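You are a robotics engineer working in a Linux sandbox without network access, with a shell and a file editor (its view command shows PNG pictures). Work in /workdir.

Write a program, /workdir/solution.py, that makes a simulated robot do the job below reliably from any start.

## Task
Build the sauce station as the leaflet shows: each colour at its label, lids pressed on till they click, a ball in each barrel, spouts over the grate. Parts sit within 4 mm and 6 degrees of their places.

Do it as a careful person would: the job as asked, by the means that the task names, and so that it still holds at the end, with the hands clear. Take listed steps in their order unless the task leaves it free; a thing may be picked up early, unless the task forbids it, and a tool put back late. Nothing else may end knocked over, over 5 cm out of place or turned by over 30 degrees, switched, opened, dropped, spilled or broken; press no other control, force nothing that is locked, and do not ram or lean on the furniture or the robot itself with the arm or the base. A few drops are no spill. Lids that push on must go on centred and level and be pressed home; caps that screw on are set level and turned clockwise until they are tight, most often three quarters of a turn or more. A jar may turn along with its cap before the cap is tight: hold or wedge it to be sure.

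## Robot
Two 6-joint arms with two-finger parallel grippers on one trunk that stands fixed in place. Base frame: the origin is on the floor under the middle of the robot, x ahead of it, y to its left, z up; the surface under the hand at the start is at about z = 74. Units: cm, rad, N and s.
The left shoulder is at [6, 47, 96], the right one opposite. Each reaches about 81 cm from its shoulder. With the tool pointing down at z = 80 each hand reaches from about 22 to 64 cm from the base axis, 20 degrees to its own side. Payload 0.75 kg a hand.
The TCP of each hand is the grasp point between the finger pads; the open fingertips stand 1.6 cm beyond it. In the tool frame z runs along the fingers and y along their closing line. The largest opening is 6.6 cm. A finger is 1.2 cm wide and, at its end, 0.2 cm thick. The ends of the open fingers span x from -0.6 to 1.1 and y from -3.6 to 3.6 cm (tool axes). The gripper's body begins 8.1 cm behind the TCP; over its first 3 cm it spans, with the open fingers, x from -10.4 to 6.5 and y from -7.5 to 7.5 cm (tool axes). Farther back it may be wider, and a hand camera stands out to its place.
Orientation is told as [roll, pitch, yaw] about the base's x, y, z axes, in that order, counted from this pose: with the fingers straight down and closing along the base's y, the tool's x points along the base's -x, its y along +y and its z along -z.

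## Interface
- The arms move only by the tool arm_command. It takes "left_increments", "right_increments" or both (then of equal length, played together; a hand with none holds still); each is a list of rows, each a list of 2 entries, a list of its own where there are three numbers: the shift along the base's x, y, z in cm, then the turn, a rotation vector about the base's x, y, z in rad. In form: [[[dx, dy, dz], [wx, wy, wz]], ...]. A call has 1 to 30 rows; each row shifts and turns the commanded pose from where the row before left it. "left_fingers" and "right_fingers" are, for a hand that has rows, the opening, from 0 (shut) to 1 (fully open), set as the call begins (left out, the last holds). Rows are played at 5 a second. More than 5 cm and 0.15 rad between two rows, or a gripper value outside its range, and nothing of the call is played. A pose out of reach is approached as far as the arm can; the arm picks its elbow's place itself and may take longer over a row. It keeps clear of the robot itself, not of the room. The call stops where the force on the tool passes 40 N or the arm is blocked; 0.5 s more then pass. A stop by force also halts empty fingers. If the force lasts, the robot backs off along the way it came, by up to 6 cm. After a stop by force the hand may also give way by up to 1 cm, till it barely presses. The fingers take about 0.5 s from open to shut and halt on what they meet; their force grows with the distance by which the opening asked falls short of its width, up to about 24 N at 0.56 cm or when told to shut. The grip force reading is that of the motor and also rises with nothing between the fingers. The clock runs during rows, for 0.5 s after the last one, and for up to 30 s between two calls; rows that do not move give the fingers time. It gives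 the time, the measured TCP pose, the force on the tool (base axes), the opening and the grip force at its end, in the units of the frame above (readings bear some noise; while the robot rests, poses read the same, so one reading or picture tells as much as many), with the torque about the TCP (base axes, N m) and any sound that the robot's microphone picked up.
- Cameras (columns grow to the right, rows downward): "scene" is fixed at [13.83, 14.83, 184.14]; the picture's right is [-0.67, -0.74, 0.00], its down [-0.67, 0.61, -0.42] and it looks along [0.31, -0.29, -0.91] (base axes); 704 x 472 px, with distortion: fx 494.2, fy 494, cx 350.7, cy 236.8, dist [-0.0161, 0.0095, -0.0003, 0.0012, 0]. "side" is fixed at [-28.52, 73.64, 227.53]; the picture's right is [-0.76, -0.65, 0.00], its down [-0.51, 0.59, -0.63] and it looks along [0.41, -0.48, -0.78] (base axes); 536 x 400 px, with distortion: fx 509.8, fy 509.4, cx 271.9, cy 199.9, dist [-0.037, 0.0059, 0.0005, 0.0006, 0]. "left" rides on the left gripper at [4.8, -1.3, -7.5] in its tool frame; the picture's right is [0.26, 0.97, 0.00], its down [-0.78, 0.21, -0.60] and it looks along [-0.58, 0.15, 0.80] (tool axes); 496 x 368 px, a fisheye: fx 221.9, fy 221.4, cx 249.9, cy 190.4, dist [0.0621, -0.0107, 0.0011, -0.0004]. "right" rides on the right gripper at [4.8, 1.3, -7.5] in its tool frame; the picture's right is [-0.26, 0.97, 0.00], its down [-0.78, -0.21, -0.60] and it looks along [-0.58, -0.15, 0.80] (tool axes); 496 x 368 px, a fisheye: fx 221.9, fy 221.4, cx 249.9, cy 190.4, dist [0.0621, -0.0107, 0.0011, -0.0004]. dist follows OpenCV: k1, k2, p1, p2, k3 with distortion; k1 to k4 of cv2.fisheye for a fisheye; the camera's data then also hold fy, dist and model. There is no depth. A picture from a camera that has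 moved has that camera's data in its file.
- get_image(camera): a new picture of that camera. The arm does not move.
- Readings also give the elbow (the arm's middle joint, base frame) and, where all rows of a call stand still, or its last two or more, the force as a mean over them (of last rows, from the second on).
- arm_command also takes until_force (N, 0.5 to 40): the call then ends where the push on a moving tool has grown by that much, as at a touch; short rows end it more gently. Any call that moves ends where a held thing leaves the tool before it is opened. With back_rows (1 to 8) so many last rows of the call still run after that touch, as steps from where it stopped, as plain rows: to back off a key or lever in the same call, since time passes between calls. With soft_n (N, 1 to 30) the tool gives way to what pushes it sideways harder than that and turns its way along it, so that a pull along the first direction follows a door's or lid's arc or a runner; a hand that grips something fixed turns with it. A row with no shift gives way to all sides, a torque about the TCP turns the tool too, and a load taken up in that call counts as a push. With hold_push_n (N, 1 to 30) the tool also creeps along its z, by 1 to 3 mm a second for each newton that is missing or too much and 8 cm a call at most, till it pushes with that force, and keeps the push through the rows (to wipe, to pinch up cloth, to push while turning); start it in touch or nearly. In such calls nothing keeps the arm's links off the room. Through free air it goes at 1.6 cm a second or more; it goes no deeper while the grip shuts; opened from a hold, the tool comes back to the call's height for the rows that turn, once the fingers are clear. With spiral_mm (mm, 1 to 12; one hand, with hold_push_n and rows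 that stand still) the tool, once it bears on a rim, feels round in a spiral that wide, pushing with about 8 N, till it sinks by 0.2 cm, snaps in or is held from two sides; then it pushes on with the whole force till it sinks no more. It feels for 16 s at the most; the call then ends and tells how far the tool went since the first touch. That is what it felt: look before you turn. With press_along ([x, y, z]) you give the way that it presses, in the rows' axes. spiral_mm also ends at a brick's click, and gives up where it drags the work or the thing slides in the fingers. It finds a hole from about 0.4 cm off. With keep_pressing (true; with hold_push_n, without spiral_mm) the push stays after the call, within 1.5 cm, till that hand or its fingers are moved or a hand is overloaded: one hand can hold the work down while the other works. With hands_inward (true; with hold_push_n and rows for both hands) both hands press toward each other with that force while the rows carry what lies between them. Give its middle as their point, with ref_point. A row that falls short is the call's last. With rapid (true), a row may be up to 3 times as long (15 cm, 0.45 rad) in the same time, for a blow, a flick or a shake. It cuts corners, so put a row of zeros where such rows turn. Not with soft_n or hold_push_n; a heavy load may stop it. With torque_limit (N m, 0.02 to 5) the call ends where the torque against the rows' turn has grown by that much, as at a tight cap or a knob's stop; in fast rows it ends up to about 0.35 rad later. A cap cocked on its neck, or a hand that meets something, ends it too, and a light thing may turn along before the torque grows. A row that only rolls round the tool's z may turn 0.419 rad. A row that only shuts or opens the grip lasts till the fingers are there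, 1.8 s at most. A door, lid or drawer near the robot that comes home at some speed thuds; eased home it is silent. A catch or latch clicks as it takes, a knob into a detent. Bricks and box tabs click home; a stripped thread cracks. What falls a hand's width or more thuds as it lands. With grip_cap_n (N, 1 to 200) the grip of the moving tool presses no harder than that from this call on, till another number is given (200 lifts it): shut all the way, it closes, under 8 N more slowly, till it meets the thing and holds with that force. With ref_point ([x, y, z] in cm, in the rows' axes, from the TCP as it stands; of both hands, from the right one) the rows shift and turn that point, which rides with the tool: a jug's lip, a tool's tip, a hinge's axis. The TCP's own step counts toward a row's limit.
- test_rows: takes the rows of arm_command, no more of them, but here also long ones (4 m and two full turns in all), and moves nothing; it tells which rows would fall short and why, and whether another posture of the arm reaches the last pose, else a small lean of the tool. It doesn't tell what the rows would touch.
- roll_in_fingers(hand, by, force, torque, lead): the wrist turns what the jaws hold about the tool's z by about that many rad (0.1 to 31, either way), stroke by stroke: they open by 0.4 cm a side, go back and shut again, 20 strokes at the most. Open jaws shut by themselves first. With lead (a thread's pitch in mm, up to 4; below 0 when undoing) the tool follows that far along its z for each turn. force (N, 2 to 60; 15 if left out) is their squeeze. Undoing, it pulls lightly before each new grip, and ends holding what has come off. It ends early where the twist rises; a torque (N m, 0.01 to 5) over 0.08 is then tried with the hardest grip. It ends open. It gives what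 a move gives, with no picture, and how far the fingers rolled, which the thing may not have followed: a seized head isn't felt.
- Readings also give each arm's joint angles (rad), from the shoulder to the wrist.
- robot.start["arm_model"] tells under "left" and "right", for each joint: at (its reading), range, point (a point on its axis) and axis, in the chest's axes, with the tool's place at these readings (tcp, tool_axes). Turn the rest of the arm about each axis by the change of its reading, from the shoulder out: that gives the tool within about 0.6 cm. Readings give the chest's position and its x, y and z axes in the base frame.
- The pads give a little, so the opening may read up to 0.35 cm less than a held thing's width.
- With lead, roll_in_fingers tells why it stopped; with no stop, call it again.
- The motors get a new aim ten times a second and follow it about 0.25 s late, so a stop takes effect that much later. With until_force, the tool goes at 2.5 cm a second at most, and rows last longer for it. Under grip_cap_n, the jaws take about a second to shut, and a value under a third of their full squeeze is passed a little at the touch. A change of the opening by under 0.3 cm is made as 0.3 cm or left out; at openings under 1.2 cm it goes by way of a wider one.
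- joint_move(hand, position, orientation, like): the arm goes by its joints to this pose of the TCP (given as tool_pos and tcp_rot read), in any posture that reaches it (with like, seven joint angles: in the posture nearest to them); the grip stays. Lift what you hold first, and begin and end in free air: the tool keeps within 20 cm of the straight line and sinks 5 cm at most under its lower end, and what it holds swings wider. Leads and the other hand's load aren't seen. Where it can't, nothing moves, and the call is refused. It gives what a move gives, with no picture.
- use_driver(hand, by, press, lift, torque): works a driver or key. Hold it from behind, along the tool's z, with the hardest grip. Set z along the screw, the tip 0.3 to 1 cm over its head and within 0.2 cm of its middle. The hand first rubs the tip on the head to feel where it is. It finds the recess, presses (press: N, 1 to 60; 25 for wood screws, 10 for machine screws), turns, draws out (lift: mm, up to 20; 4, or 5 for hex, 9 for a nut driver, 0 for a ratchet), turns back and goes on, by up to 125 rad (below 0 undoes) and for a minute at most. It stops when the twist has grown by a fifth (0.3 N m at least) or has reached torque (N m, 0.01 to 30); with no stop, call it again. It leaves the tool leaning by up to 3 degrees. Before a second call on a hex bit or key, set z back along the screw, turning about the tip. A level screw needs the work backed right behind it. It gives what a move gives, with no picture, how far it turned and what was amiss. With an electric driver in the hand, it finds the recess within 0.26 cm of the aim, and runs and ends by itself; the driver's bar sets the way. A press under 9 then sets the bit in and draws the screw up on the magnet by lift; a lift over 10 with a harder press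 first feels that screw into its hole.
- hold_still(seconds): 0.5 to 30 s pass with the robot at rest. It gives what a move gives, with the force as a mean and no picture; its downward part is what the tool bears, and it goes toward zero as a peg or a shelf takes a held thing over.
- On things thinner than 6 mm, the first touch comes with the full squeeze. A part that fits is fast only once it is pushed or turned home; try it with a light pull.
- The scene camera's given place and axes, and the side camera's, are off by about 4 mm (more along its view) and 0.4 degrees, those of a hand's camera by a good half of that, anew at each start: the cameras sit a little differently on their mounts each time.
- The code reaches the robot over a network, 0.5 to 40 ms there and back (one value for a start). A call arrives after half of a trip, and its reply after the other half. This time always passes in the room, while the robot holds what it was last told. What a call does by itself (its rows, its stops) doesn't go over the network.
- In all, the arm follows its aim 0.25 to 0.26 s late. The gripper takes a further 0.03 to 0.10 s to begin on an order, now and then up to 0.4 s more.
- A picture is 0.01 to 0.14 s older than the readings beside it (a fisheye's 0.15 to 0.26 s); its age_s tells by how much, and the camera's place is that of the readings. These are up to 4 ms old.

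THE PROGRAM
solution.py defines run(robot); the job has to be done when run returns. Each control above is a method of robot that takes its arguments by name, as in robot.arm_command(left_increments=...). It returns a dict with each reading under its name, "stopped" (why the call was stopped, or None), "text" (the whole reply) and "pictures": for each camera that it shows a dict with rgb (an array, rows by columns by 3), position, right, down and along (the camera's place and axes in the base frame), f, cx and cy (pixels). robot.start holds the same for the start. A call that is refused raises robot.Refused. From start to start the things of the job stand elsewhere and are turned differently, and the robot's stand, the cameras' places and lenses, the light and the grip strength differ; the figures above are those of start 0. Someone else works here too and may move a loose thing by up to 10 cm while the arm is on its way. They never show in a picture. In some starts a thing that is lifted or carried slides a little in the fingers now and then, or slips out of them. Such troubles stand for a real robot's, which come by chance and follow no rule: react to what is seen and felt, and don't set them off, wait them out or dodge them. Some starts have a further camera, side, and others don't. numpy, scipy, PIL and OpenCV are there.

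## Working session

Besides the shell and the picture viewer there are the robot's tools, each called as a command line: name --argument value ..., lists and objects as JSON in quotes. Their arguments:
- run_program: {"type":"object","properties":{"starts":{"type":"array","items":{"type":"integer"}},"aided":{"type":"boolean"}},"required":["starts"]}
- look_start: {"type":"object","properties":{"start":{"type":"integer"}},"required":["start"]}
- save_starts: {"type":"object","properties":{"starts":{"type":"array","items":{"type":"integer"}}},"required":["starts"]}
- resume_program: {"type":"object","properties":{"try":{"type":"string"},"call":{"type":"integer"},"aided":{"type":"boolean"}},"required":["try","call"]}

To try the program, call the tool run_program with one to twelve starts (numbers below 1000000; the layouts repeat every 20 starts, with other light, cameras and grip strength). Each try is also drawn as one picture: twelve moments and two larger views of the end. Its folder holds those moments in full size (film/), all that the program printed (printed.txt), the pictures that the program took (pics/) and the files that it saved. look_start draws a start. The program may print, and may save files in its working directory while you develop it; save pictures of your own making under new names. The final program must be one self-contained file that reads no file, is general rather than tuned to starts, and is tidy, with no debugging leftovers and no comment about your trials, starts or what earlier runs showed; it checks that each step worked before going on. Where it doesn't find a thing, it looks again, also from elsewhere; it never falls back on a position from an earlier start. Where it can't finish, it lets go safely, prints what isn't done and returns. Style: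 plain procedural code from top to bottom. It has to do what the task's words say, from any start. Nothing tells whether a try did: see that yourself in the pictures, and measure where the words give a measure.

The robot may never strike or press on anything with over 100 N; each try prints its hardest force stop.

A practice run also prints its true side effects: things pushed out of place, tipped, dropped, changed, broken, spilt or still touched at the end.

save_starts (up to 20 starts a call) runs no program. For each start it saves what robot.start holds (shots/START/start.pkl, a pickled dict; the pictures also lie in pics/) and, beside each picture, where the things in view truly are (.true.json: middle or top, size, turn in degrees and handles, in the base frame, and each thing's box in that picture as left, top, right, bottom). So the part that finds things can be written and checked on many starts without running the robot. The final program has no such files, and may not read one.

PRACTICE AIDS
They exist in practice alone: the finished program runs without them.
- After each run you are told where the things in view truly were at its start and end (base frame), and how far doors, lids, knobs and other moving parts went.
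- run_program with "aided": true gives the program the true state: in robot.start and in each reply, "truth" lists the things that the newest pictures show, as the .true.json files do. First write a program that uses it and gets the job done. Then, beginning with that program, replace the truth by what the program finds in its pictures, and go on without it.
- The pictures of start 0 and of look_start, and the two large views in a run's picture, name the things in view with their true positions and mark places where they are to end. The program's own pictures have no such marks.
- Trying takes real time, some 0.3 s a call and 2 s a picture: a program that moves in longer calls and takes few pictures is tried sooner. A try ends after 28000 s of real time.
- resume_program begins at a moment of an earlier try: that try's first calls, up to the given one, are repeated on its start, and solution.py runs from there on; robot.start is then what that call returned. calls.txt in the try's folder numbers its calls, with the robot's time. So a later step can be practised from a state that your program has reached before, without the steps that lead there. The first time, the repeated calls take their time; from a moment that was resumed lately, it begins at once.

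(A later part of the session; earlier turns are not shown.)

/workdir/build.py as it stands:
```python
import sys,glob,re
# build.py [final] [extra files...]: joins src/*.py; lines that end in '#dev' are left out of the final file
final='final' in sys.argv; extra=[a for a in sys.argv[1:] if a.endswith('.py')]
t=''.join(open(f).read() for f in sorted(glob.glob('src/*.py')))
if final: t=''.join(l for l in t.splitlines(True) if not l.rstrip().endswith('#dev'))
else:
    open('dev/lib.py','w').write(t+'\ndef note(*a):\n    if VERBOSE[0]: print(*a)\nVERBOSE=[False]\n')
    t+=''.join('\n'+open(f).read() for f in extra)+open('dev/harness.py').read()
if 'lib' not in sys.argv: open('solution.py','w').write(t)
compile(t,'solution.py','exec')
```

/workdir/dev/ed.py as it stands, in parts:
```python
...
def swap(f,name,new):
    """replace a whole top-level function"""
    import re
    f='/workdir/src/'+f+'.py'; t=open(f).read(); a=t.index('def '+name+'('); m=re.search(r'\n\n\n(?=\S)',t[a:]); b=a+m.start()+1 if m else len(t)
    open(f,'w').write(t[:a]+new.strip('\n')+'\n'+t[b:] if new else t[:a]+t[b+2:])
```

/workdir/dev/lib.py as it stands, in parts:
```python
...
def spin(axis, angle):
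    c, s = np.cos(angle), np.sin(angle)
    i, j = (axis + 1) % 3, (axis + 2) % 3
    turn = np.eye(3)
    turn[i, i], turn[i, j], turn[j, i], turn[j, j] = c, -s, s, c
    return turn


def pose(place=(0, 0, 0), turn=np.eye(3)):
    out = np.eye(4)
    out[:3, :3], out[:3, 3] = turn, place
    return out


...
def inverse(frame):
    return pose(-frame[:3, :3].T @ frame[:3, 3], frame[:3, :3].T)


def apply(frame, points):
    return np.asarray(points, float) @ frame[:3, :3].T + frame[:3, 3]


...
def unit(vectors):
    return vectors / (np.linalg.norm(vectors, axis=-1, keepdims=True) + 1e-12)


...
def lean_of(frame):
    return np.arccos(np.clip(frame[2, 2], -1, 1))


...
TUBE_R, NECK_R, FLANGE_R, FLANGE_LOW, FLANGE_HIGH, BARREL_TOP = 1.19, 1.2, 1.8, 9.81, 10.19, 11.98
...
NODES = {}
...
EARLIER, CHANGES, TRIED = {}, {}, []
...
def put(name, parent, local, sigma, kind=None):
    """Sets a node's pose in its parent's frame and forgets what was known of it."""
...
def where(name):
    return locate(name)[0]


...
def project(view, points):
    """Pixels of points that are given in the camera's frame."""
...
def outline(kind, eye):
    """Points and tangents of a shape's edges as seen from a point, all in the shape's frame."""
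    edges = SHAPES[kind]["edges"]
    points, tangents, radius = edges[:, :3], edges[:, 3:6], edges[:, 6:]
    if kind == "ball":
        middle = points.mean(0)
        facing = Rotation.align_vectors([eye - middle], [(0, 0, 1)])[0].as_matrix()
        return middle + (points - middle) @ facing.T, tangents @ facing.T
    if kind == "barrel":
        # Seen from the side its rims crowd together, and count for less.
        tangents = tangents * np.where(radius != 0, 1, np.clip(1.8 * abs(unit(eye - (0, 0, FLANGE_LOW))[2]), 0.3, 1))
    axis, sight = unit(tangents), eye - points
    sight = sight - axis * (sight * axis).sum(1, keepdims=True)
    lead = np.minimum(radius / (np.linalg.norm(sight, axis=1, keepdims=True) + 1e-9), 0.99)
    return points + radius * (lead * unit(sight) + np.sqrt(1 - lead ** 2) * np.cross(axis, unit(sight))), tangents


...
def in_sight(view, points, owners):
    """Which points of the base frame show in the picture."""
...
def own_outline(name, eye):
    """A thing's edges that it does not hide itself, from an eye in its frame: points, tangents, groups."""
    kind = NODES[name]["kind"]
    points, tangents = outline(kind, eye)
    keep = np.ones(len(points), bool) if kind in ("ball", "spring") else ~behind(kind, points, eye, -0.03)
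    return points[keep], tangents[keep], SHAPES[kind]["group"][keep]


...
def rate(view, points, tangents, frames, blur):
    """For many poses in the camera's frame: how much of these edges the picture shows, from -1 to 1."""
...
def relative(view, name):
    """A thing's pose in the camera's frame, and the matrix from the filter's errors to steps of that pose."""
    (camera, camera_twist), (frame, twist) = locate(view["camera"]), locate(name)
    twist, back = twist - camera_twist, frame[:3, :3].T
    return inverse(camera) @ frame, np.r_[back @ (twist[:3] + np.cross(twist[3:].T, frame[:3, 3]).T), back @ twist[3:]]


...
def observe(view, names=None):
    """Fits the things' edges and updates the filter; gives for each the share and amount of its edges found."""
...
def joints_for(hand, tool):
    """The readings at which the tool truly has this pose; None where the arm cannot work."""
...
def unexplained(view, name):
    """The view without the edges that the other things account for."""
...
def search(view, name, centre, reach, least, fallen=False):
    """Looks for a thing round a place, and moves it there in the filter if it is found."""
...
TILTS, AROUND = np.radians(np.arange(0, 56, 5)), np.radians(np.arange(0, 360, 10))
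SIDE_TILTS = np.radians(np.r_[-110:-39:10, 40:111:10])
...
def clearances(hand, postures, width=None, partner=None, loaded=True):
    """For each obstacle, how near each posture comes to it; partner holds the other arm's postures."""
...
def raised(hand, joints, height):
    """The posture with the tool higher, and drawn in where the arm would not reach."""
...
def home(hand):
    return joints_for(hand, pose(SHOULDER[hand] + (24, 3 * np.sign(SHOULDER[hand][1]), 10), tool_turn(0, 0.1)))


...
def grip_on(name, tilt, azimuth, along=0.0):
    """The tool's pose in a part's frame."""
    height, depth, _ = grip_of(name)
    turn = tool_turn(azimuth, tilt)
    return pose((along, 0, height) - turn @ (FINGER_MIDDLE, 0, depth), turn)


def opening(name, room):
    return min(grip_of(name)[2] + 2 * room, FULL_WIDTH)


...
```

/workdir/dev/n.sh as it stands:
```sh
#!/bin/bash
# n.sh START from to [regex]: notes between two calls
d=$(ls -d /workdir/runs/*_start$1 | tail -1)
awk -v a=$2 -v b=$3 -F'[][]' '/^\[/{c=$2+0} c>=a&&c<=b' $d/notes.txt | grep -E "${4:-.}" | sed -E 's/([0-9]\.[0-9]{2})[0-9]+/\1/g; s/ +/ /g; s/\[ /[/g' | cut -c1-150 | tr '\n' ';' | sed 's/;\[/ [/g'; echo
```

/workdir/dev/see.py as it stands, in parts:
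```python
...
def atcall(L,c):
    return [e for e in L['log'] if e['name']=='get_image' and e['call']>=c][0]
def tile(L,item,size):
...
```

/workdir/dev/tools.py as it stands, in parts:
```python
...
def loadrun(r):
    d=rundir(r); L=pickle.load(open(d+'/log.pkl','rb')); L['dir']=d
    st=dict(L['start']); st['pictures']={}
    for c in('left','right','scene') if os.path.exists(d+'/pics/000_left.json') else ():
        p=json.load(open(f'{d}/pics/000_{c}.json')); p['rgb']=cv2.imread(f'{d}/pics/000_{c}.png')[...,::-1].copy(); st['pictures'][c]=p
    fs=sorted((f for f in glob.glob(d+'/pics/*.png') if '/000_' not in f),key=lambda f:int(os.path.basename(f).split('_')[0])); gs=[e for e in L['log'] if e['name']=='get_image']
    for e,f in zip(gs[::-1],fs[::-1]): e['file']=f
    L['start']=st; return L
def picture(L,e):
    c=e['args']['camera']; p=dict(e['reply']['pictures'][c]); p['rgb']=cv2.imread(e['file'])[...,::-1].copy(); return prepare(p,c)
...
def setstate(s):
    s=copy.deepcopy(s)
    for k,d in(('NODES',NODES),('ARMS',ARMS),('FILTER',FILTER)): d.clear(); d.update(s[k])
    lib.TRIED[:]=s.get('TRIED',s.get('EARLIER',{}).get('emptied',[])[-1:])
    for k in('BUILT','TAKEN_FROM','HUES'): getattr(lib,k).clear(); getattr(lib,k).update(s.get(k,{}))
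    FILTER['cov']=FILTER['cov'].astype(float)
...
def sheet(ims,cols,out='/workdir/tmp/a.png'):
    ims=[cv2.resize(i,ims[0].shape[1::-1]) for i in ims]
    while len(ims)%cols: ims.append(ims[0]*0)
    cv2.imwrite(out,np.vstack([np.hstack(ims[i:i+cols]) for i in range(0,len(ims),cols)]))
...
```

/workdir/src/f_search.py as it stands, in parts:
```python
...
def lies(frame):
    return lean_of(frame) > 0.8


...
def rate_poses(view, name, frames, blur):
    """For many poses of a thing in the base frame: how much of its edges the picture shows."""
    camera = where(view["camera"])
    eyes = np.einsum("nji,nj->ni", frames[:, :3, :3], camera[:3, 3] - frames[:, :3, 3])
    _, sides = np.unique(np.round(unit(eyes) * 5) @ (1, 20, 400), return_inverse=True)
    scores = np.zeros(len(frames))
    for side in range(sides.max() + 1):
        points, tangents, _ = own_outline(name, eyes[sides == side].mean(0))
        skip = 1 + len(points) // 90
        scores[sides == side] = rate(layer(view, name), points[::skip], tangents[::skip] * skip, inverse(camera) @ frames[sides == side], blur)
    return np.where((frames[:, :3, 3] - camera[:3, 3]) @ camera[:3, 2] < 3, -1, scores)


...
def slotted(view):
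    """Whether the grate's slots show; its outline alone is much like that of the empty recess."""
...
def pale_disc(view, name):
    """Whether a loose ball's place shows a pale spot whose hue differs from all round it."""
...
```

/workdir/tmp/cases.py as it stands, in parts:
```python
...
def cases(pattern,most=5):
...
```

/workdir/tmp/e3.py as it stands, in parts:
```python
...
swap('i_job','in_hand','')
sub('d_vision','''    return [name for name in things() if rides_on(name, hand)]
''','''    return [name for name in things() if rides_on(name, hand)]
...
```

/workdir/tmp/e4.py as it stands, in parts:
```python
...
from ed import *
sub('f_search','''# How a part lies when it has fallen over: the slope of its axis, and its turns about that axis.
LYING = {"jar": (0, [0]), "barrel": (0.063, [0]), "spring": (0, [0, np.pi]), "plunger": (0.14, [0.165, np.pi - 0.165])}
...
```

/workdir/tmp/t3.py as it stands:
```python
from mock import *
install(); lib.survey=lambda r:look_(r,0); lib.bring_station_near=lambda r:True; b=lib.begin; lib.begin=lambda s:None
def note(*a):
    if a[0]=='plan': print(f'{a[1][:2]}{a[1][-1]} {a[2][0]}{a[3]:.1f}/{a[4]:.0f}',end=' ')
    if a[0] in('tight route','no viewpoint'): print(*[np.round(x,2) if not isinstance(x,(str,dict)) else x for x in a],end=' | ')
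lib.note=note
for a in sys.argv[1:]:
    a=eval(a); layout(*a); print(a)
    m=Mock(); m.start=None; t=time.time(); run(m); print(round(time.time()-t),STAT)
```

```bash
cd /workdir && grep -n -B1 -A5 'barrel' src/b_shapes.py | sed -n 1,14p | cut -c1-220; cat > tmp/t40.py <<'E'
from cases import *
N=[]; lib.note=lambda *a:N.append(a); ims=[]
def flange(v,n,f):
    loc=inverse(where(v['camera']))@f; p,t,g=own_outline(n,inverse(loc)[:3,3]); keep=np.hypot(*p[:,:2].T)>1.6
    if keep.sum()<5: return 0,0,0
    vis=in_sight(v,apply(f,p[keep]),np.full(keep.sum(),n)).mean()
    sh=np.array([(x,y,z) for x in(-.3,0,.3) for y in(-.3,0,.3) for z in np.arange(-2,2.01,.12)]); fr=np.repeat(loc[None],len(sh),0); fr[:,:3,3]+=sh@loc[:3,:3].T
    s=rate(v,p[keep],unit(t[keep])*.4,fr,1.3); return s.max(),sh[s.argmax(),2],vis
for L,e,n,t in cases(["019_start14[16]","019_start151","020_start1[67][16]"],4):
    if 'barrel' not in n or e['args']['camera']=='scene': continue
    setstate(e['state']); v=picture(L,e); NODES[n]['lost']=True; observe(v); NODES[n]['lost']=False; NODES[n]['sure']=False
    search(v,n,np.array(t['centre']),1.0,0,True); f=where(n); m=apply(f,(0,0,6)); g=pose(m,spin(2,np.pi))@pose(-m)@f; u=unexplained(v,n)
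    a,b=flange(u,n,f),flange(u,n,g)
    loc=apply(inverse(where(v['camera'])),t['centre']); c=project(v,loc); h=v['f']*8.5/np.linalg.norm(loc); s=170/2/h; M=np.array([[s,0,85-s*c[0]],[0,s,85-s*c[1]]])
    im=cv2.warpAffine(v['rgb'][...,::-1].copy(),M,(170,170),flags=cv2.INTER_CUBIC)
    for x,r in((f,a),(g,b)):
        p=project(v,apply(inverse(where(v['camera']))@x,(0,0,10+r[1])))@M[:,:2].T+M[:,2]; cv2.circle(im,tuple(p.astype(int).tolist()),2,(0,0,255),-1); cv2.putText(im,'%.2f'%r[0]+('' if r[2]>.5 else '?'),tuple(np.clip(p+(-15,-14),12,130).astype(int).tolist()),0,.45,(0,255,255),1)
    ims.append(im)
sheet(ims,7)
E
timeout 570 ./py tmp/t40.py
```

```text
122-                     cylinders=[(0, 0, LID_R, LID_RIM, LID_TOP), (0, 0, LID_PLUG, 0, LID_RIM)], mouths=[(0, 0, LID_HOLE, LID_TOP)]),
123:        "barrel": shape([ring(NECK_R, BARREL_TOP, 22), ring(BORE_MOUTH, BARREL_TOP, 20),
124-                         ring(BORE_R, BARREL_TOP - BORE_CHAMFER, 20), ring(FLANGE_R, FLANGE_HIGH, 28),
125-                         ring(FLANGE_R, FLANGE_LOW, 28), ring(TUBE_TIP_R, 0, 20), wall(TUBE_R, 0.4, FLANGE_LOW, 24),
126-                         wall(NECK_R, FLANGE_HIGH + 0.1, BARREL_TOP - 0.1, 5)],
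127-                        cylinders=[(0, 0, TUBE_TIP_R, 0, 0.3), (0, 0, TUBE_R, 0.3, FLANGE_LOW), (0, 0, FLANGE_R, FLANGE_LOW, FLANGE_HIGH),
128-                                   (0, 0, NECK_R, FLANGE_HIGH, BARREL_TOP)], mouths=[(0, 0, BORE_MOUTH, BARREL_TOP)]),
```

View /workdir/tmp/a.png

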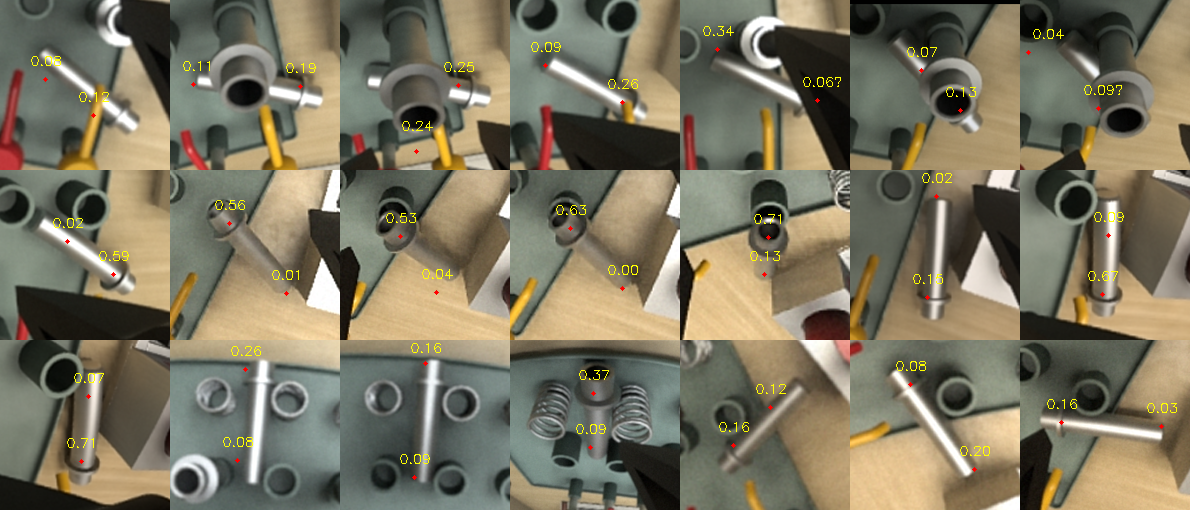

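```bash
cd /workdir && python - <<'E'
import sys; sys.path.insert(0,'dev'); from ed import *
sub('d_vision','''    if kind == "barrel":
        # Seen from the side its rims crowd together, and count for less.
        tangents = tangents * np.where(radius != 0, 1, np.clip(1.8 * abs(unit(eye - (0, 0, FLANGE_LOW))[2]), 0.3, 1))
''','')
sub('f_search','''        points, tangents, _ = own_outline(name, eyes[sides == side].mean(0))
''','''        eye = eyes[sides == side].mean(0)
        points, tangents, _ = own_outline(name, eye)
        if NODES[name]["kind"] == "barrel":
            # Seen from the side its rims crowd together, and count for less.
            tangents = tangents * np.where(tangents[:, 2:] != 0, 1, np.clip(1.8 * abs(unit(eye - (0, 0, FLANGE_LOW))[2]), 0.3, 1))
''')
swap('f_search','genuine','''def flanged(view, name):
    """Whether a lying barrel has its flange at the end where it is believed to be; only a near picture can deny it."""
    frame = relative(view, name)[0]
    points, tangents, _ = own_outline(name, inverse(frame)[:3, 3])
    rim, shifts = np.hypot(*points[:, :2].T) > FLANGE_R - 0.1, product((-0.3, 0, 0.3), (-0.3, 0, 0.3), np.arange(-1, 1.01, 0.1))
    score = rate(view, points[rim], tangents[rim], np.array([frame @ pose(shift) for shift in shifts]), 1.3).max()
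    note("flange", np.linalg.norm(apply(frame, (0, 0, FLANGE_LOW))), score)  #dev
    return np.linalg.norm(apply(frame, (0, 0, FLANGE_LOW))) > 19 or score > 0.25


def genuine(view, name):
    """A further test for the parts that their outline alone does not give away."""
    kind = NODES[name]["kind"]
    if kind == "barrel" and lies(where(name)):
        return flanged(view, name)
    return slotted(view) if kind == "grate" else pale_disc(view, name) if kind == "ball" else True''')
E
sed -i '/note("flange"/s/    note/    if np.linalg.norm(apply(frame, (0, 0, FLANGE_LOW))) < 19: note/' src/f_search.py
python build.py; K=barrel timeout 570 ./py tmp/t39.py "020*"; sed -i 's/^_ODDS = .*/_ODDS = {"grate": 0.0, "jar": 0.0, "lid": 0.0, "barrel": 1, "ball": 0.0, "spring": 1, "plunger": 1}/' dev/x_drop.py; python build.py dev/x_drop.py;  ./py tmp/t3.py "(5,(48,-3.2,-90))" 2>&1 | tail -2 | cut -c1-300; grep -n "def pose" -A4 src/a_geometry.py
```

```text
161 barrel 0 86 scene [0.36 0.35] e1.0 lean89 az-156 5s | hand [0.9  0.89] e0.8 lean87 az20
163 barrel 2 0 scene [0.56 0.33] e0.5 lean0 az-177 5s | hand [1.04 0.18] e0.5 lean0 az175
166 barrel 1 86 scene [0.4  0.31] e1.4 lean85 az-2 6s | hand [0.61 0.59] e1.6 lean90 az175
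171 barrel 0 93 scene [0.3  0.27] e1.3 lean71 az-86 5s | hand [0.56 0.49] e1.1 lean69 az-76
ba1 l4.2/0 ba2 l3.8/0 sp0 r2.3/40 sp1 r1.9/25 sp2 r1.5/10 pl2 r5.1/45 tight route right -1.02 [4.06 4.47] {} | pl0 r4.7/40 pl1 r3.8/30 The sauce station is built.
40 {'pics': 228, 'rows': 2753}
30:def pose(place=(0, 0, 0), turn=np.eye(3)):
31-    out = np.eye(4)
32-    out[:3, :3], out[:3, 3] = turn, place
33-    return out
34-
```

run_program --starts '[172,174,177,178,182,184]' --aided true

```text
start 172: the program ran to its end; ended at 1174 s after 570 calls; force stops 0; side effects: none; picture: runs/021_start172/film.png
truly, at the start (base frame, cm): sauce station middle [45.9, -3.9, 77.3], turned -93.0 degrees; brown sauce jar middle [57.7, 19.0, 79.4], turned -87.0 degrees; pump barrel middle [45.4, -24.0, 80.4], turned -93.0 degrees; valve ball middle [38.0, 33.7, 75.2], turned -87.0 degrees; pump spring middle [37.8, -24.1, 76.6], turned -93.0 degrees; brown plunger middle [55.2, -37.8, 79.1], turned -93.0 degrees; yellow sauce jar middle [56.8, 36.4, 79.4], turned -87.0 degrees; pump barrel middle [45.0, -30.6, 80.4], turned -93.0 degrees; valve ball middle [38.3, 26.7, 75.2], turned -87.0 degrees; pump spring middle [37.5, -30.5, 76.6], turned -93.0 degrees; yellow plunger middle [56.0, -24.7, 79.1], turned -93.0 degrees; red sauce jar middle [57.3, 27.7, 79.4], turned -87.0 degrees; pump barrel middle [44.6, -37.2, 80.4], turned -93.0 degrees; valve ball middle [38.7, 19.8, 75.2], turned -87.0 degrees; pump spring middle [37.1, -36.9, 76.6], turned -93.0 degrees; red plunger middle [55.6, -31.2, 79.1], turned -93.0 degrees
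truly, at the end (base frame, cm): sauce station middle [41.1, -2.2, 77.3], turned -81.0 degrees; brown sauce jar middle [42.9, 6.8, 80.2], turned -99.0 degrees; pump barrel middle [43.0, 6.8, 82.4], turned -29.0 degrees; valve ball middle [38.0, 33.7, 75.2], turned -87.0 degrees; pump spring middle [37.8, -23.7, 76.6], turned -93.0 degrees; brown plunger middle [56.7, -34.9, 79.1], turned -148.0 degrees; yellow sauce jar middle [44.2, -1.8, 80.2], turned -132.0 degrees; pump barrel middle [51.7, -33.0, 76.0], turned 76.0 degrees; valve ball middle [38.3, 26.7, 75.2], turned -87.0 degrees; pump spring middle [37.5, -30.0, 76.6], turned -93.0 degrees; yellow plunger middle [55.9, -24.2, 79.0], turned -93.0 degrees; red sauce jar middle [45.6, -10.3, 80.2], turned -71.0 degrees; pump barrel middle [44.2, -1.8, 82.4], turned -57.0 degrees; valve ball middle [38.7, 19.8, 75.2], turned -87.0 degrees; pump spring middle [37.2, -36.3, 76.6], turned -93.0 degrees; red plunger middle [55.6, -30.7, 79.0], turned -94.0 degrees
mishap 273 lid 2 the lid does not go in
mishap 337 lid 1 the lid does not go in
mishap 395 barrel 1 DROPPED
mishap 469 barrel 1 the barrel is out of reach
mishap 478 barrel 1 the barrel is out of reach
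mishap 485 barrel 1 the barrel is out of reach
mishap 492 barrel 1 the barrel is out of reach
mishap 514 barrel 1 row 3 (right hand): the held thing left the tool
mishap 529 barrel 1 the barrel is not where it was
mishap 531 barrel 1 the barrel is out of reach
mishap 538 barrel 1 the barrel is out of reach
mishap 545 barrel 1 the barrel is out of reach
mishap 552 barrel 1 the barrel is out of reach
mishap 559 barrel 1 the barrel is out of reach
mishap 566 barrel 1 the barrel is out of reach
Stopped because the barrel is out of reach. Steps not done: barrel, ball, spring, plunger.
calls 570 real 994 cpu 195

start 174: the program ran to its end; ended at 1704 s after 817 calls; force stops 0; side effects: none; picture: runs/021_start174/film.png
truly, at the start (base frame, cm): sauce station middle [49.7, -3.6, 77.3], turned 37.0 degrees; brown sauce jar middle [53.8, 17.5, 79.4], turned -90.0 degrees; pump barrel middle [39.7, -26.1, 80.4], turned -92.0 degrees; valve ball middle [34.8, 33.2, 75.2], turned -90.0 degrees; pump spring middle [32.2, -26.4, 76.6], turned -92.0 degrees; brown plunger middle [50.0, -39.6, 79.1], turned -92.0 degrees; yellow sauce jar middle [53.8, 34.9, 79.4], turned -90.0 degrees; pump barrel middle [39.5, -32.7, 80.4], turned -92.0 degrees; valve ball middle [34.8, 26.2, 75.2], turned -90.0 degrees; pump spring middle [32.0, -32.8, 76.6], turned -92.0 degrees; yellow plunger middle [50.4, -26.4, 79.1], turned -92.0 degrees; red sauce jar middle [53.8, 26.2, 79.4], turned -90.0 degrees; pump barrel middle [39.3, -39.3, 80.4], turned -92.0 degrees; valve ball middle [34.8, 19.2, 75.2], turned -90.0 degrees; pump spring middle [31.8, -39.2, 76.6], turned -92.0 degrees; red plunger middle [50.2, -33.0, 79.1], turned -92.0 degrees
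truly, at the end (base frame, cm): sauce station middle [41.8, -1.4, 77.3], turned -7.0 degrees; brown sauce jar middle [33.7, 2.7, 80.2], turned -112.0 degrees; pump barrel middle [42.3, 1.7, 82.4], turned -85.0 degrees; pump spring middle [50.6, 0.6, 88.9], turned -124.0 degrees; brown plunger middle [50.1, -37.7, 79.0], turned -95.0 degrees; yellow sauce jar middle [42.3, 1.7, 80.2], turned -126.0 degrees; pump barrel middle [33.7, 2.6, 82.4], turned -56.0 degrees; pump spring middle [42.2, 1.7, 88.9], turned -115.0 degrees; yellow plunger middle [50.0, -24.5, 79.0], turned -95.0 degrees; red sauce jar middle [50.7, 0.7, 80.2], turned -79.0 degrees; pump barrel middle [50.6, 0.7, 82.4], turned -94.0 degrees; pump spring middle [36.3, -32.2, 76.0], turned 24.0 degrees; red plunger middle [50.1, -30.9, 79.0], turned -99.0 degrees; drip grate middle [41.3, -6.1, 76.1], turned -7.0 degrees; brown pump lid middle [33.7, 2.7, 85.4], turned 172.0 degrees; yellow pump lid middle [42.3, 1.7, 85.4], turned 94.0 degrees
mishap 185 jar 2 row 7 (left hand): the held thing left the tool
mishap 311 lid 1 the lid is not where it was
mishap 428 barrel 0 DROPPED
mishap 685 spring 2 DROPPED
mishap 702 spring 2 the fingers missed the spring
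mishap 711 spring 2 the spring is out of reach
mishap 728 spring 2 the fingers missed the spring
mishap 748 spring 2 what the fingers hold does not look like the spring
mishap 770 spring 2 what the fingers hold does not look like the spring
mishap 778 spring 2 the spring is out of reach
mishap 785 spring 2 the spring is out of reach
mishap 792 spring 2 the spring is out of reach
mishap 799 spring 2 the spring is out of reach
mishap 806 spring 2 the spring is out of reach
mishap 813 spring 2 the spring is out of reach
Stopped because the spring is out of reach. Steps not done: spring, plunger.
calls 817 real 1430 cpu 283

start 177: the program ran to its end; ended at 1577 s after 753 calls; force stops 0; side effects: none; picture: runs/021_start177/film.png
truly, at the start (base frame, cm): sauce station middle [49.6, -2.9, 77.3], turned 14.0 degrees; brown sauce jar middle [54.0, 17.8, 79.4], turned -91.0 degrees; pump barrel middle [42.3, -22.7, 80.4], turned -89.0 degrees; valve ball middle [35.3, 33.9, 75.2], turned -91.0 degrees; pump spring middle [34.8, -23.4, 76.6], turned -89.0 degrees; brown plunger middle [53.2, -35.7, 79.1], turned -89.0 degrees; yellow sauce jar middle [54.4, 35.2, 79.4], turned -91.0 degrees; pump barrel middle [42.4, -29.3, 80.4], turned -89.0 degrees; valve ball middle [35.2, 26.9, 75.2], turned -91.0 degrees; pump spring middle [34.9, -29.8, 76.6], turned -89.0 degrees; yellow plunger middle [52.9, -22.5, 79.1], turned -89.0 degrees; red sauce jar middle [54.2, 26.5, 79.4], turned -91.0 degrees; pump barrel middle [42.5, -35.9, 80.4], turned -89.0 degrees; valve ball middle [35.1, 19.9, 75.2], turned -91.0 degrees; pump spring middle [35.0, -36.2, 76.6], turned -89.0 degrees; red plunger middle [53.0, -29.1, 79.1], turned -89.0 degrees
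truly, at the end (base frame, cm): sauce station middle [44.5, -2.4, 77.3], turned -1.0 degrees; brown sauce jar middle [36.0, 0.9, 80.2], turned -120.0 degrees; pump barrel middle [53.3, 0.6, 82.4], turned -39.0 degrees; pump spring middle [39.0, -20.8, 76.7], turned -52.0 degrees; brown plunger middle [53.1, -35.2, 79.0], turned -90.0 degrees; yellow sauce jar middle [44.6, 0.8, 80.2], turned -132.0 degrees; pump barrel middle [44.7, 0.8, 82.4], turned -88.0 degrees; pump spring middle [53.3, 0.7, 88.9], turned -126.0 degrees; yellow plunger middle [52.7, -22.0, 79.0], turned -90.0 degrees; red sauce jar middle [53.2, 0.6, 80.2], turned -71.0 degrees; pump barrel middle [36.0, 0.9, 82.4], turned -51.0 degrees; pump spring middle [44.7, 0.8, 88.9], turned -117.0 degrees; red plunger middle [52.9, -28.6, 79.0], turned -90.0 degrees; drip grate middle [44.2, -7.1, 76.1], turned -1.0 degrees; brown pump lid middle [36.0, 0.9, 85.4], turned -128.0 degrees; yellow pump lid middle [44.6, 0.8, 85.4], turned 89.0 degrees
mishap 207 lid 0 the lid is not where it was
mishap 351 barrel 1 DROPPED
mishap 582 spring 0 DROPPED
mishap 671 spring 0 the spring is out of reach
mishap 679 spring 0 the spring is out of reach
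mishap 686 spring 0 the spring is out of reach
mishap 693 spring 0 the spring is out of reach
mishap 700 spring 0 the spring is out of reach
mishap 707 spring 0 the spring is out of reach
mishap 714 spring 0 the spring is out of reach
mishap 721 spring 0 the spring is out of reach
mishap 728 spring 0 the spring is out of reach
mishap 735 spring 0 the spring is out of reach
mishap 742 spring 0 the spring is out of reach
mishap 749 spring 0 the spring is out of reach
Stopped because the spring is out of reach. Steps not done: spring, plunger.
calls 753 real 1364 cpu 281

start 178: the program ran to its end; ended at 1703 s after 926 calls; force stops 0; side effects: none; picture: runs/021_start178/film.png
truly, at the start (base frame, cm): sauce station middle [45.2, -7.6, 77.3], turned 12.0 degrees; brown sauce jar middle [48.8, 12.5, 79.4], turned -90.0 degrees; pump barrel middle [38.5, -30.1, 80.4], turned -95.0 degrees; valve ball middle [29.8, 28.2, 75.2], turned -90.0 degrees; pump spring middle [31.0, -30.0, 76.6], turned -95.0 degrees; brown plunger middle [48.0, -44.1, 79.1], turned -95.0 degrees; yellow sauce jar middle [48.8, 29.9, 79.4], turned -90.0 degrees; pump barrel middle [38.0, -36.7, 80.4], turned -95.0 degrees; valve ball middle [29.8, 21.2, 75.2], turned -90.0 degrees; pump spring middle [30.5, -36.4, 76.6], turned -95.0 degrees; yellow plunger middle [49.1, -30.9, 79.1], turned -95.0 degrees; red sauce jar middle [48.8, 21.2, 79.4], turned -90.0 degrees; pump barrel middle [37.5, -43.3, 80.4], turned -95.0 degrees; valve ball middle [29.8, 14.2, 75.2], turned -90.0 degrees; pump spring middle [30.0, -42.8, 76.6], turned -95.0 degrees; red plunger middle [48.6, -37.5, 79.1], turned -95.0 degrees
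truly, at the end (base frame, cm): sauce station middle [43.3, -3.9, 77.3], turned -6.0 degrees; brown sauce jar middle [35.0, 0.1, 80.2], turned -108.0 degrees; pump barrel middle [52.2, -1.6, 82.4], turned -117.0 degrees; pump spring middle [52.2, -1.5, 88.9], turned -134.0 degrees; brown plunger middle [34.8, -3.0, 88.3], turned -6.0 degrees; yellow sauce jar middle [43.7, -0.8, 80.2], turned -125.0 degrees; pump barrel middle [35.0, 0.0, 82.4], turned -39.0 degrees; pump spring middle [35.0, 0.0, 88.8], turned -109.0 degrees; yellow plunger middle [43.4, -3.8, 88.4], turned -7.0 degrees; red sauce jar middle [52.2, -1.6, 80.2], turned -67.0 degrees; pump barrel middle [43.7, -0.8, 82.4], turned -67.0 degrees; pump spring middle [43.7, -0.8, 88.9], turned -107.0 degrees; red plunger middle [51.9, -4.6, 88.4], turned -6.0 degrees; drip grate middle [42.7, -8.5, 76.1], turned -6.0 degrees; brown pump lid middle [35.0, 0.1, 85.3], turned 109.0 degrees; yellow pump lid middle [43.7, -0.8, 85.4], turned 85.0 degrees
mishap 330 barrel 1 DROPPED
mishap 617 spring 1 DROPPED
mishap 677 spring 1 the spring does not go in
mishap 792 plunger 2 DROPPED
mishap 837 plunger 2 the plunger does not sit right
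mishap 884 plunger 0 the plunger does not sit right
The sauce station is built.
calls 926 real 1520 cpu 219

start 182: the program ran to its end; ended at 1282 s after 618 calls; force stops 0; side effects: none; picture: runs/021_start182/film.png
truly, at the start (base frame, cm): sauce station middle [54.0, -8.5, 77.3], turned -150.0 degrees; brown sauce jar middle [58.8, 12.5, 79.4], turned -90.0 degrees; pump barrel middle [49.0, -27.3, 80.4], turned -92.0 degrees; valve ball middle [39.8, 28.2, 75.2], turned -90.0 degrees; pump spring middle [41.5, -27.5, 76.6], turned -92.0 degrees; brown plunger middle [59.2, -40.8, 79.1], turned -92.0 degrees; yellow sauce jar middle [58.8, 29.9, 79.4], turned -90.0 degrees; pump barrel middle [48.8, -33.9, 80.4], turned -92.0 degrees; valve ball middle [39.8, 21.2, 75.2], turned -90.0 degrees; pump spring middle [41.3, -33.9, 76.6], turned -92.0 degrees; yellow plunger middle [59.6, -27.7, 79.1], turned -92.0 degrees; red sauce jar middle [58.8, 21.2, 79.4], turned -90.0 degrees; pump barrel middle [48.5, -40.5, 80.4], turned -92.0 degrees; valve ball middle [39.8, 14.2, 75.2], turned -90.0 degrees; pump spring middle [41.1, -40.3, 76.6], turned -92.0 degrees; red plunger middle [59.4, -34.2, 79.1], turned -92.0 degrees
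truly, at the end (base frame, cm): sauce station middle [41.7, -7.3, 77.3], turned -88.0 degrees; brown sauce jar middle [44.7, 1.3, 80.2], turned -104.0 degrees; pump barrel middle [45.1, -7.3, 82.4], turned -74.0 degrees; valve ball middle [39.8, 28.3, 75.2], turned -90.0 degrees; pump spring middle [41.5, -27.1, 76.6], turned -92.0 degrees; brown plunger middle [59.3, -39.8, 79.0], turned -101.0 degrees; yellow sauce jar middle [45.0, -7.3, 80.2], turned -138.0 degrees; pump barrel middle [44.8, 1.3, 82.4], turned -80.0 degrees; valve ball middle [39.8, 21.3, 75.2], turned -90.0 degrees; pump spring middle [41.3, -33.5, 76.6], turned -92.0 degrees; yellow plunger middle [59.6, -27.2, 79.0], turned -93.0 degrees; red sauce jar middle [45.2, -15.8, 80.2], turned -144.0 degrees; pump barrel middle [59.3, -35.3, 75.9], turned 157.0 degrees; valve ball middle [39.7, 14.3, 75.2], turned -90.0 degrees; pump spring middle [41.1, -40.1, 76.6], turned -92.0 degrees; red plunger middle [59.4, -33.8, 79.0], turned -93.0 degrees
mishap 473 barrel 2 DROPPED
mishap 515 barrel 2 the barrel is out of reach
mishap 527 barrel 2 the barrel is not where it was
mishap 535 barrel 2 the barrel is out of reach
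mishap 545 barrel 2 the barrel is not where it was
mishap 552 barrel 2 the barrel is out of reach
mishap 564 barrel 2 the barrel is not where it was
mishap 572 barrel 2 the barrel is out of reach
mishap 582 barrel 2 the barrel is not where it was
mishap 592 barrel 2 the barrel is not where it was
mishap 599 barrel 2 the barrel is out of reach
mishap 606 barrel 2 the barrel is out of reach
mishap 613 barrel 2 the barrel is out of reach
Stopped because the barrel is out of reach. Steps not done: barrel, ball, spring, plunger.
calls 618 real 1033 cpu 198

start 184: the program ran to its end; ended at 1749 s after 835 calls; force stops 0; side effects: none; picture: runs/021_start184/film.png
truly, at the start (base frame, cm): sauce station middle [56.3, -4.6, 77.3], turned 91.0 degrees; brown sauce jar middle [61.9, 17.9, 79.4], turned -89.0 degrees; pump barrel middle [48.0, -26.2, 80.4], turned -95.0 degrees; valve ball middle [42.7, 33.4, 75.2], turned -89.0 degrees; pump spring middle [40.4, -26.0, 76.6], turned -95.0 degrees; brown plunger middle [57.3, -40.4, 79.1], turned -95.0 degrees; yellow sauce jar middle [61.7, 35.3, 79.4], turned -89.0 degrees; pump barrel middle [47.4, -32.8, 80.4], turned -95.0 degrees; valve ball middle [42.8, 26.4, 75.2], turned -89.0 degrees; pump spring middle [39.9, -32.4, 76.6], turned -95.0 degrees; yellow plunger middle [58.5, -27.2, 79.1], turned -95.0 degrees; red sauce jar middle [61.8, 26.6, 79.4], turned -89.0 degrees; pump barrel middle [46.7, -39.4, 80.4], turned -95.0 degrees; valve ball middle [42.9, 19.4, 75.2], turned -89.0 degrees; pump spring middle [39.3, -38.8, 76.6], turned -95.0 degrees; red plunger middle [57.9, -33.8, 79.1], turned -95.0 degrees
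truly, at the end (base frame, cm): sauce station middle [45.4, -3.9, 77.3], turned 1.0 degrees; brown sauce jar middle [36.8, -1.0, 80.2], turned -118.0 degrees; pump barrel middle [54.0, -0.7, 82.4], turned -47.0 degrees; valve ball middle [45.4, -0.8, 78.4], turned -126.0 degrees; pump spring middle [46.5, -23.5, 76.0], turned 162.0 degrees; brown plunger middle [57.9, -39.1, 79.0], turned -100.0 degrees; yellow sauce jar middle [45.4, -0.8, 80.2], turned -129.0 degrees; pump barrel middle [36.9, -1.0, 82.4], turned 149.0 degrees; valve ball middle [36.9, -1.0, 78.4], turned -119.0 degrees; pump spring middle [54.0, -0.7, 88.9], turned -35.0 degrees; yellow plunger middle [55.9, -30.1, 79.1], turned -136.0 degrees; red sauce jar middle [54.0, -0.6, 80.2], turned -67.0 degrees; pump barrel middle [45.4, -0.8, 82.4], turned -50.0 degrees; valve ball middle [53.9, -0.6, 78.4], turned -109.0 degrees; pump spring middle [45.5, -0.8, 88.9], turned -21.0 degrees; red plunger middle [59.0, -32.6, 79.0], turned -99.0 degrees
mishap 394 barrel 1 DROPPED
mishap 649 spring 0 DROPPED
mishap 724 spring 0 the spring is out of reach
mishap 732 spring 0 the spring is out of reach
mishap 739 spring 0 the spring is out of reach
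mishap 746 spring 0 the spring is out of reach
mishap 753 spring 0 the spring is out of reach
mishap 760 spring 0 the spring is out of reach
mishap 767 spring 0 the spring is out of reach
mishap 783 spring 0 the fingers missed the spring
mishap 792 spring 0 the spring is out of reach
mishap 799 spring 0 the spring is out of reach
mishap 813 spring 0 the fingers missed the spring
mishap 830 spring 0 the fingers missed the spring
Stopped because the fingers missed the spring. Steps not done: spring, plunger.
calls 835 real 1510 cpu 325
```

```bash
cd /workdir && cp -r src tmp/src_021 && dev/n.sh 172 262 285 "align|lowered|MISHAP"; dev/n.sh 172 326 348 "align|lowered|MISHAP"; dev/n.sh 166 232 252 "align|lowered|MISHAP"; dev/n.sh 178 868 886 "align|lowered|MISHAP|placed|inspect"; ./py dev/see.py 172 5 240 468:barrel_1:11+ 507:barrel_1:9+ @182 514:barrel_2:11+ 591:barrel_2:11+ @177 670:spring_0:6+ @174 692:spring_2:6+ 746:spring_2:6 777:spring_2:6+ @184 723:spring_0:6+ 778:spring_0:6+
```

```text
[265] align [-0.13 0.05 1.3 ] [0.17 0.11 0.38] [0.58, 0.63] [0.78, 0.82] [271] align [0.02 -0.01 0.05] [0.01 -0.03 0.09] [0.59, 0.66] [0.78, 0.83] [273] lowered 0.6 [0.23 -0.1 0.65] 1.07 0.51 [273] MISHAP lid 2 the lid does not go in [280] align [0.18 -0.04 1.5 ] [-0.07 0. -0.22] [0.64, 0.64] [0.79, 0.68] [283] align [0. -0.04 0.1 ] [-0.04 -0.13 -0.19] [0.56, 0.65] [0.8, 0.73] [285] lowered 0.6 [0.06 -0.06 0.18] 0.32 0.56;
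[328] align [0.09 -0.02 -0.33] [-0.2 -0. -0.06] [0.56, 0.6] [0.81, 0.76] [335] align [0.05 0.05 0.12] [0.15 0.08 -0.04] [0.59, 0.62] [0.81, 0.74] [337] lowered 0.6 [0.04 -0.23 0.64] 0.9 0.53 [337] MISHAP lid 1 the lid does not go in [344] align [0.15 -0. 1.65] [0.78 0.12 -0.06] [0.61, 0.58] [0.8, 0.69];
[233] align [-0.02 -0.15 0.81] [0.22 0.23 -0.04] [0.63, 0.61] [None, 0.68] [240] align [-0.07 -0.03 0.26] [0.25 0.35 0.19] [0.59, 0.61] [None, 0.69] [242] lowered 0.6 [0.02 -0.25 0.71] 0.8 0.69 [242] MISHAP lid 0 the lid does not go in [249] align [-0.05 0.28 0.71] [0.25 -0.34 -0.28] [0.59, 0.58] [None, 0.61] [252] align [0.1 0.02 -0.07] [-0.11 -0.01 -0.09] [0.61, 0.66] [None, 0.61];
[868] lowered 4.97 [0.03 0.14 0.03] 0.46 0.37 [872] inspect plunger 2 left 0.46 [873] inspect plunger 2 right 0.64 [873] placed plunger 2 [-0.01 0.03 -0.03] 0.14 -0.01 [878] inspect plunger 1 left None [879] inspect plunger 1 right 0.73 [879] placed plunger 1 [-0.01 -0.09 0.09] 1.08 -0.2 [883] inspect plunger 0 left None [884] inspect plunger 0 right 0.66 [884] placed plunger 0 [-0.04 -0.05 0.03] 0.61 10.16;
```

View /workdir/tmp/a.png

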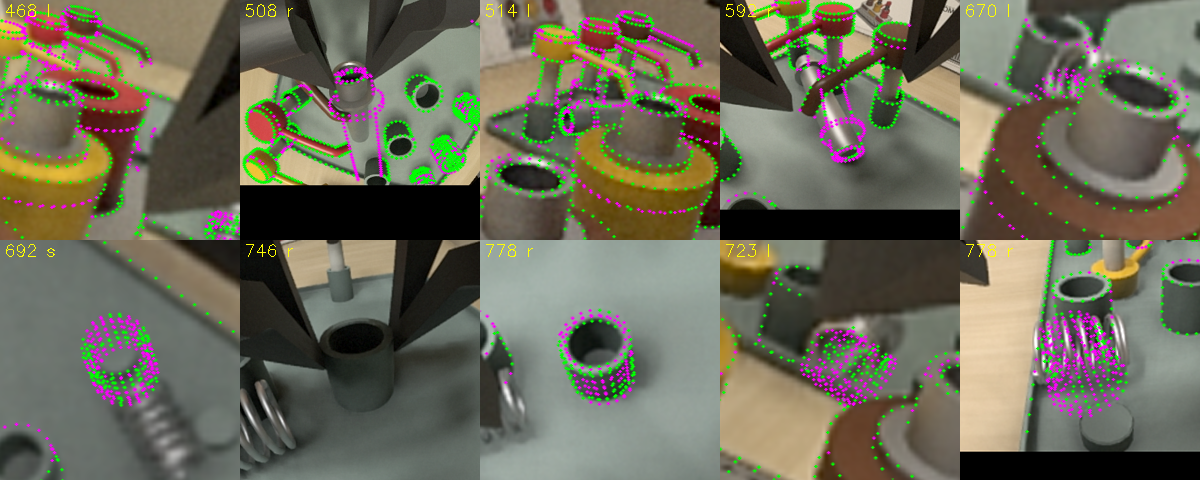

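```bash
cd /workdir && python build.py && grep -n -A6 '"spring":' src/b_shapes.py | head -4 | cut -c1-200; grep -n "def spring" -A12 src/b_shapes.py | grep -n "shape(" ; cat > tmp/t41.py <<'E'
from see import *
lib.note=lambda *a:None
for r,c,n in (('177',672,'spring 0'),('177',743,'spring 0'),('184',725,'spring 0'),('184',793,'spring 0'),('174',703,'spring 2'),('174',712,'spring 2'),('172',470,'barrel 1'),('172',553,'barrel 1'),('182',516,'barrel 2'),('182',600,'barrel 2')):
    L=loadrun(r); e=atcall(L,c); setstate(e['state']); k=n.split()[0]; f=where(n)@np.eye(4)
    f=lib.TRIED[-1]; put(n,'table',inverse(where('table'))@f,np.zeros(6)); mid=apply(f,(0,0,2.2 if k=='spring' else 6))
    h=[x for x in L['log'] if x['name']=='get_image' and x['call']>=c][:3]; T=[t for x in h for t in x['reply']['truth'] if k in t['name'] and t['tilt']>30]
    out=[]
    for room in (.8,.3):
        best=(-9,)
        for tilt in SIDE_TILTS if lies(f) else TILTS:
            for az in AROUND:
                j=joints_for('right',f@grip_on(n,tilt,az))
                if j is None: continue
                g=clearances('right',[j,raised('right',j,2.5)],opening(n,room),[home('left')],False); w=min(g,key=lambda x:g[x].min()); best=max(best,(round(float(g[w].min()),2),w,round(np.degrees(tilt))))
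        out.append(best)
    print(r,c,'lean',round(np.degrees(lean_of(f))),'err',(T[0]['centre']-mid,T[0]['tilt']) if T else None,out)
E
./py tmp/t41.py
```

```text
130:        "spring": spring_shape(),
131-        "plunger": shape([ring(CROWN_R, HEAD_TOP, 28), ring(HEAD_R, CROWN_LOW, 28), ring(HEAD_R, HEAD_LOW, 28), ring(ROD_TIP_R, 0, 16),
132-                          wall(HEAD_R, HEAD_LOW + 0.1, CROWN_LOW - 0.1, 4), wall(ROD_R, 0.5, HEAD_LOW, 20),
133-                          line((0, -HEAD_R - 0.1, SPOUT_Z), (0, -SPOUT_BEND, BEND_Z), 14, SPOUT_R),
1:91:def spring_shape():
5:95-    return shape([curve(wire[first:first + 23], WIRE_R) for first in range(0, 154, 22)],
9:99-def fingers_shape():
177 672 lean 122 err (array([-0.12, -1.17,  1.6 ]), 71) [(-1.22, 'table', -110), (-1.19, 'table', -110)]
177 743 lean 110 err (array([-0.17, -0.41,  1.02]), 71) [(-0.77, 'table', 100), (-0.54, 'pump tray', 70)]
184 725 lean 101 err (array([-0.53,  0.99,  1.38]), 90) [(-1.04, 'table', -50), (-1.02, 'table', -50)]
184 793 lean 100 err (array([8.77, 6.33, 0.57]), 90) [(-0.22, 'table', 100), (-0.22, 'table', 100)]
174 703 lean 93 err (array([ 1.92, -0.63, -0.17]), 90) [(0.61, 'table', -40), (0.33, 'spring 2', 90)]
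174 712 lean 108 err (array([ 0.07, -0.56,  0.82]), 90) [(-0.64, 'table', 110), (-0.63, 'table', 110)]
172 470 lean 85 err (array([-0.08,  0.26,  0.39]), 86) [(0.16, 'plunger 1', 110), (-0.0, 'plunger 2', 110)]
172 553 lean 71 err (array([-0.48,  1.78, -0.04]), 86) [(-0.33, 'barrel 1', -40), (-0.13, 'barrel 1', 110)]
182 516 lean 89 err (array([0.87, 0.12, 0.69]), 87) [(-1.15, 'plunger 0', -80), (-1.21, 'plunger 0', 90)]
182 600 lean 93 err (array([ 1.12, -0.05,  0.79]), 87) [(-1.23, 'plunger 0', 90), (-1.18, 'plunger 0', 100)]
```

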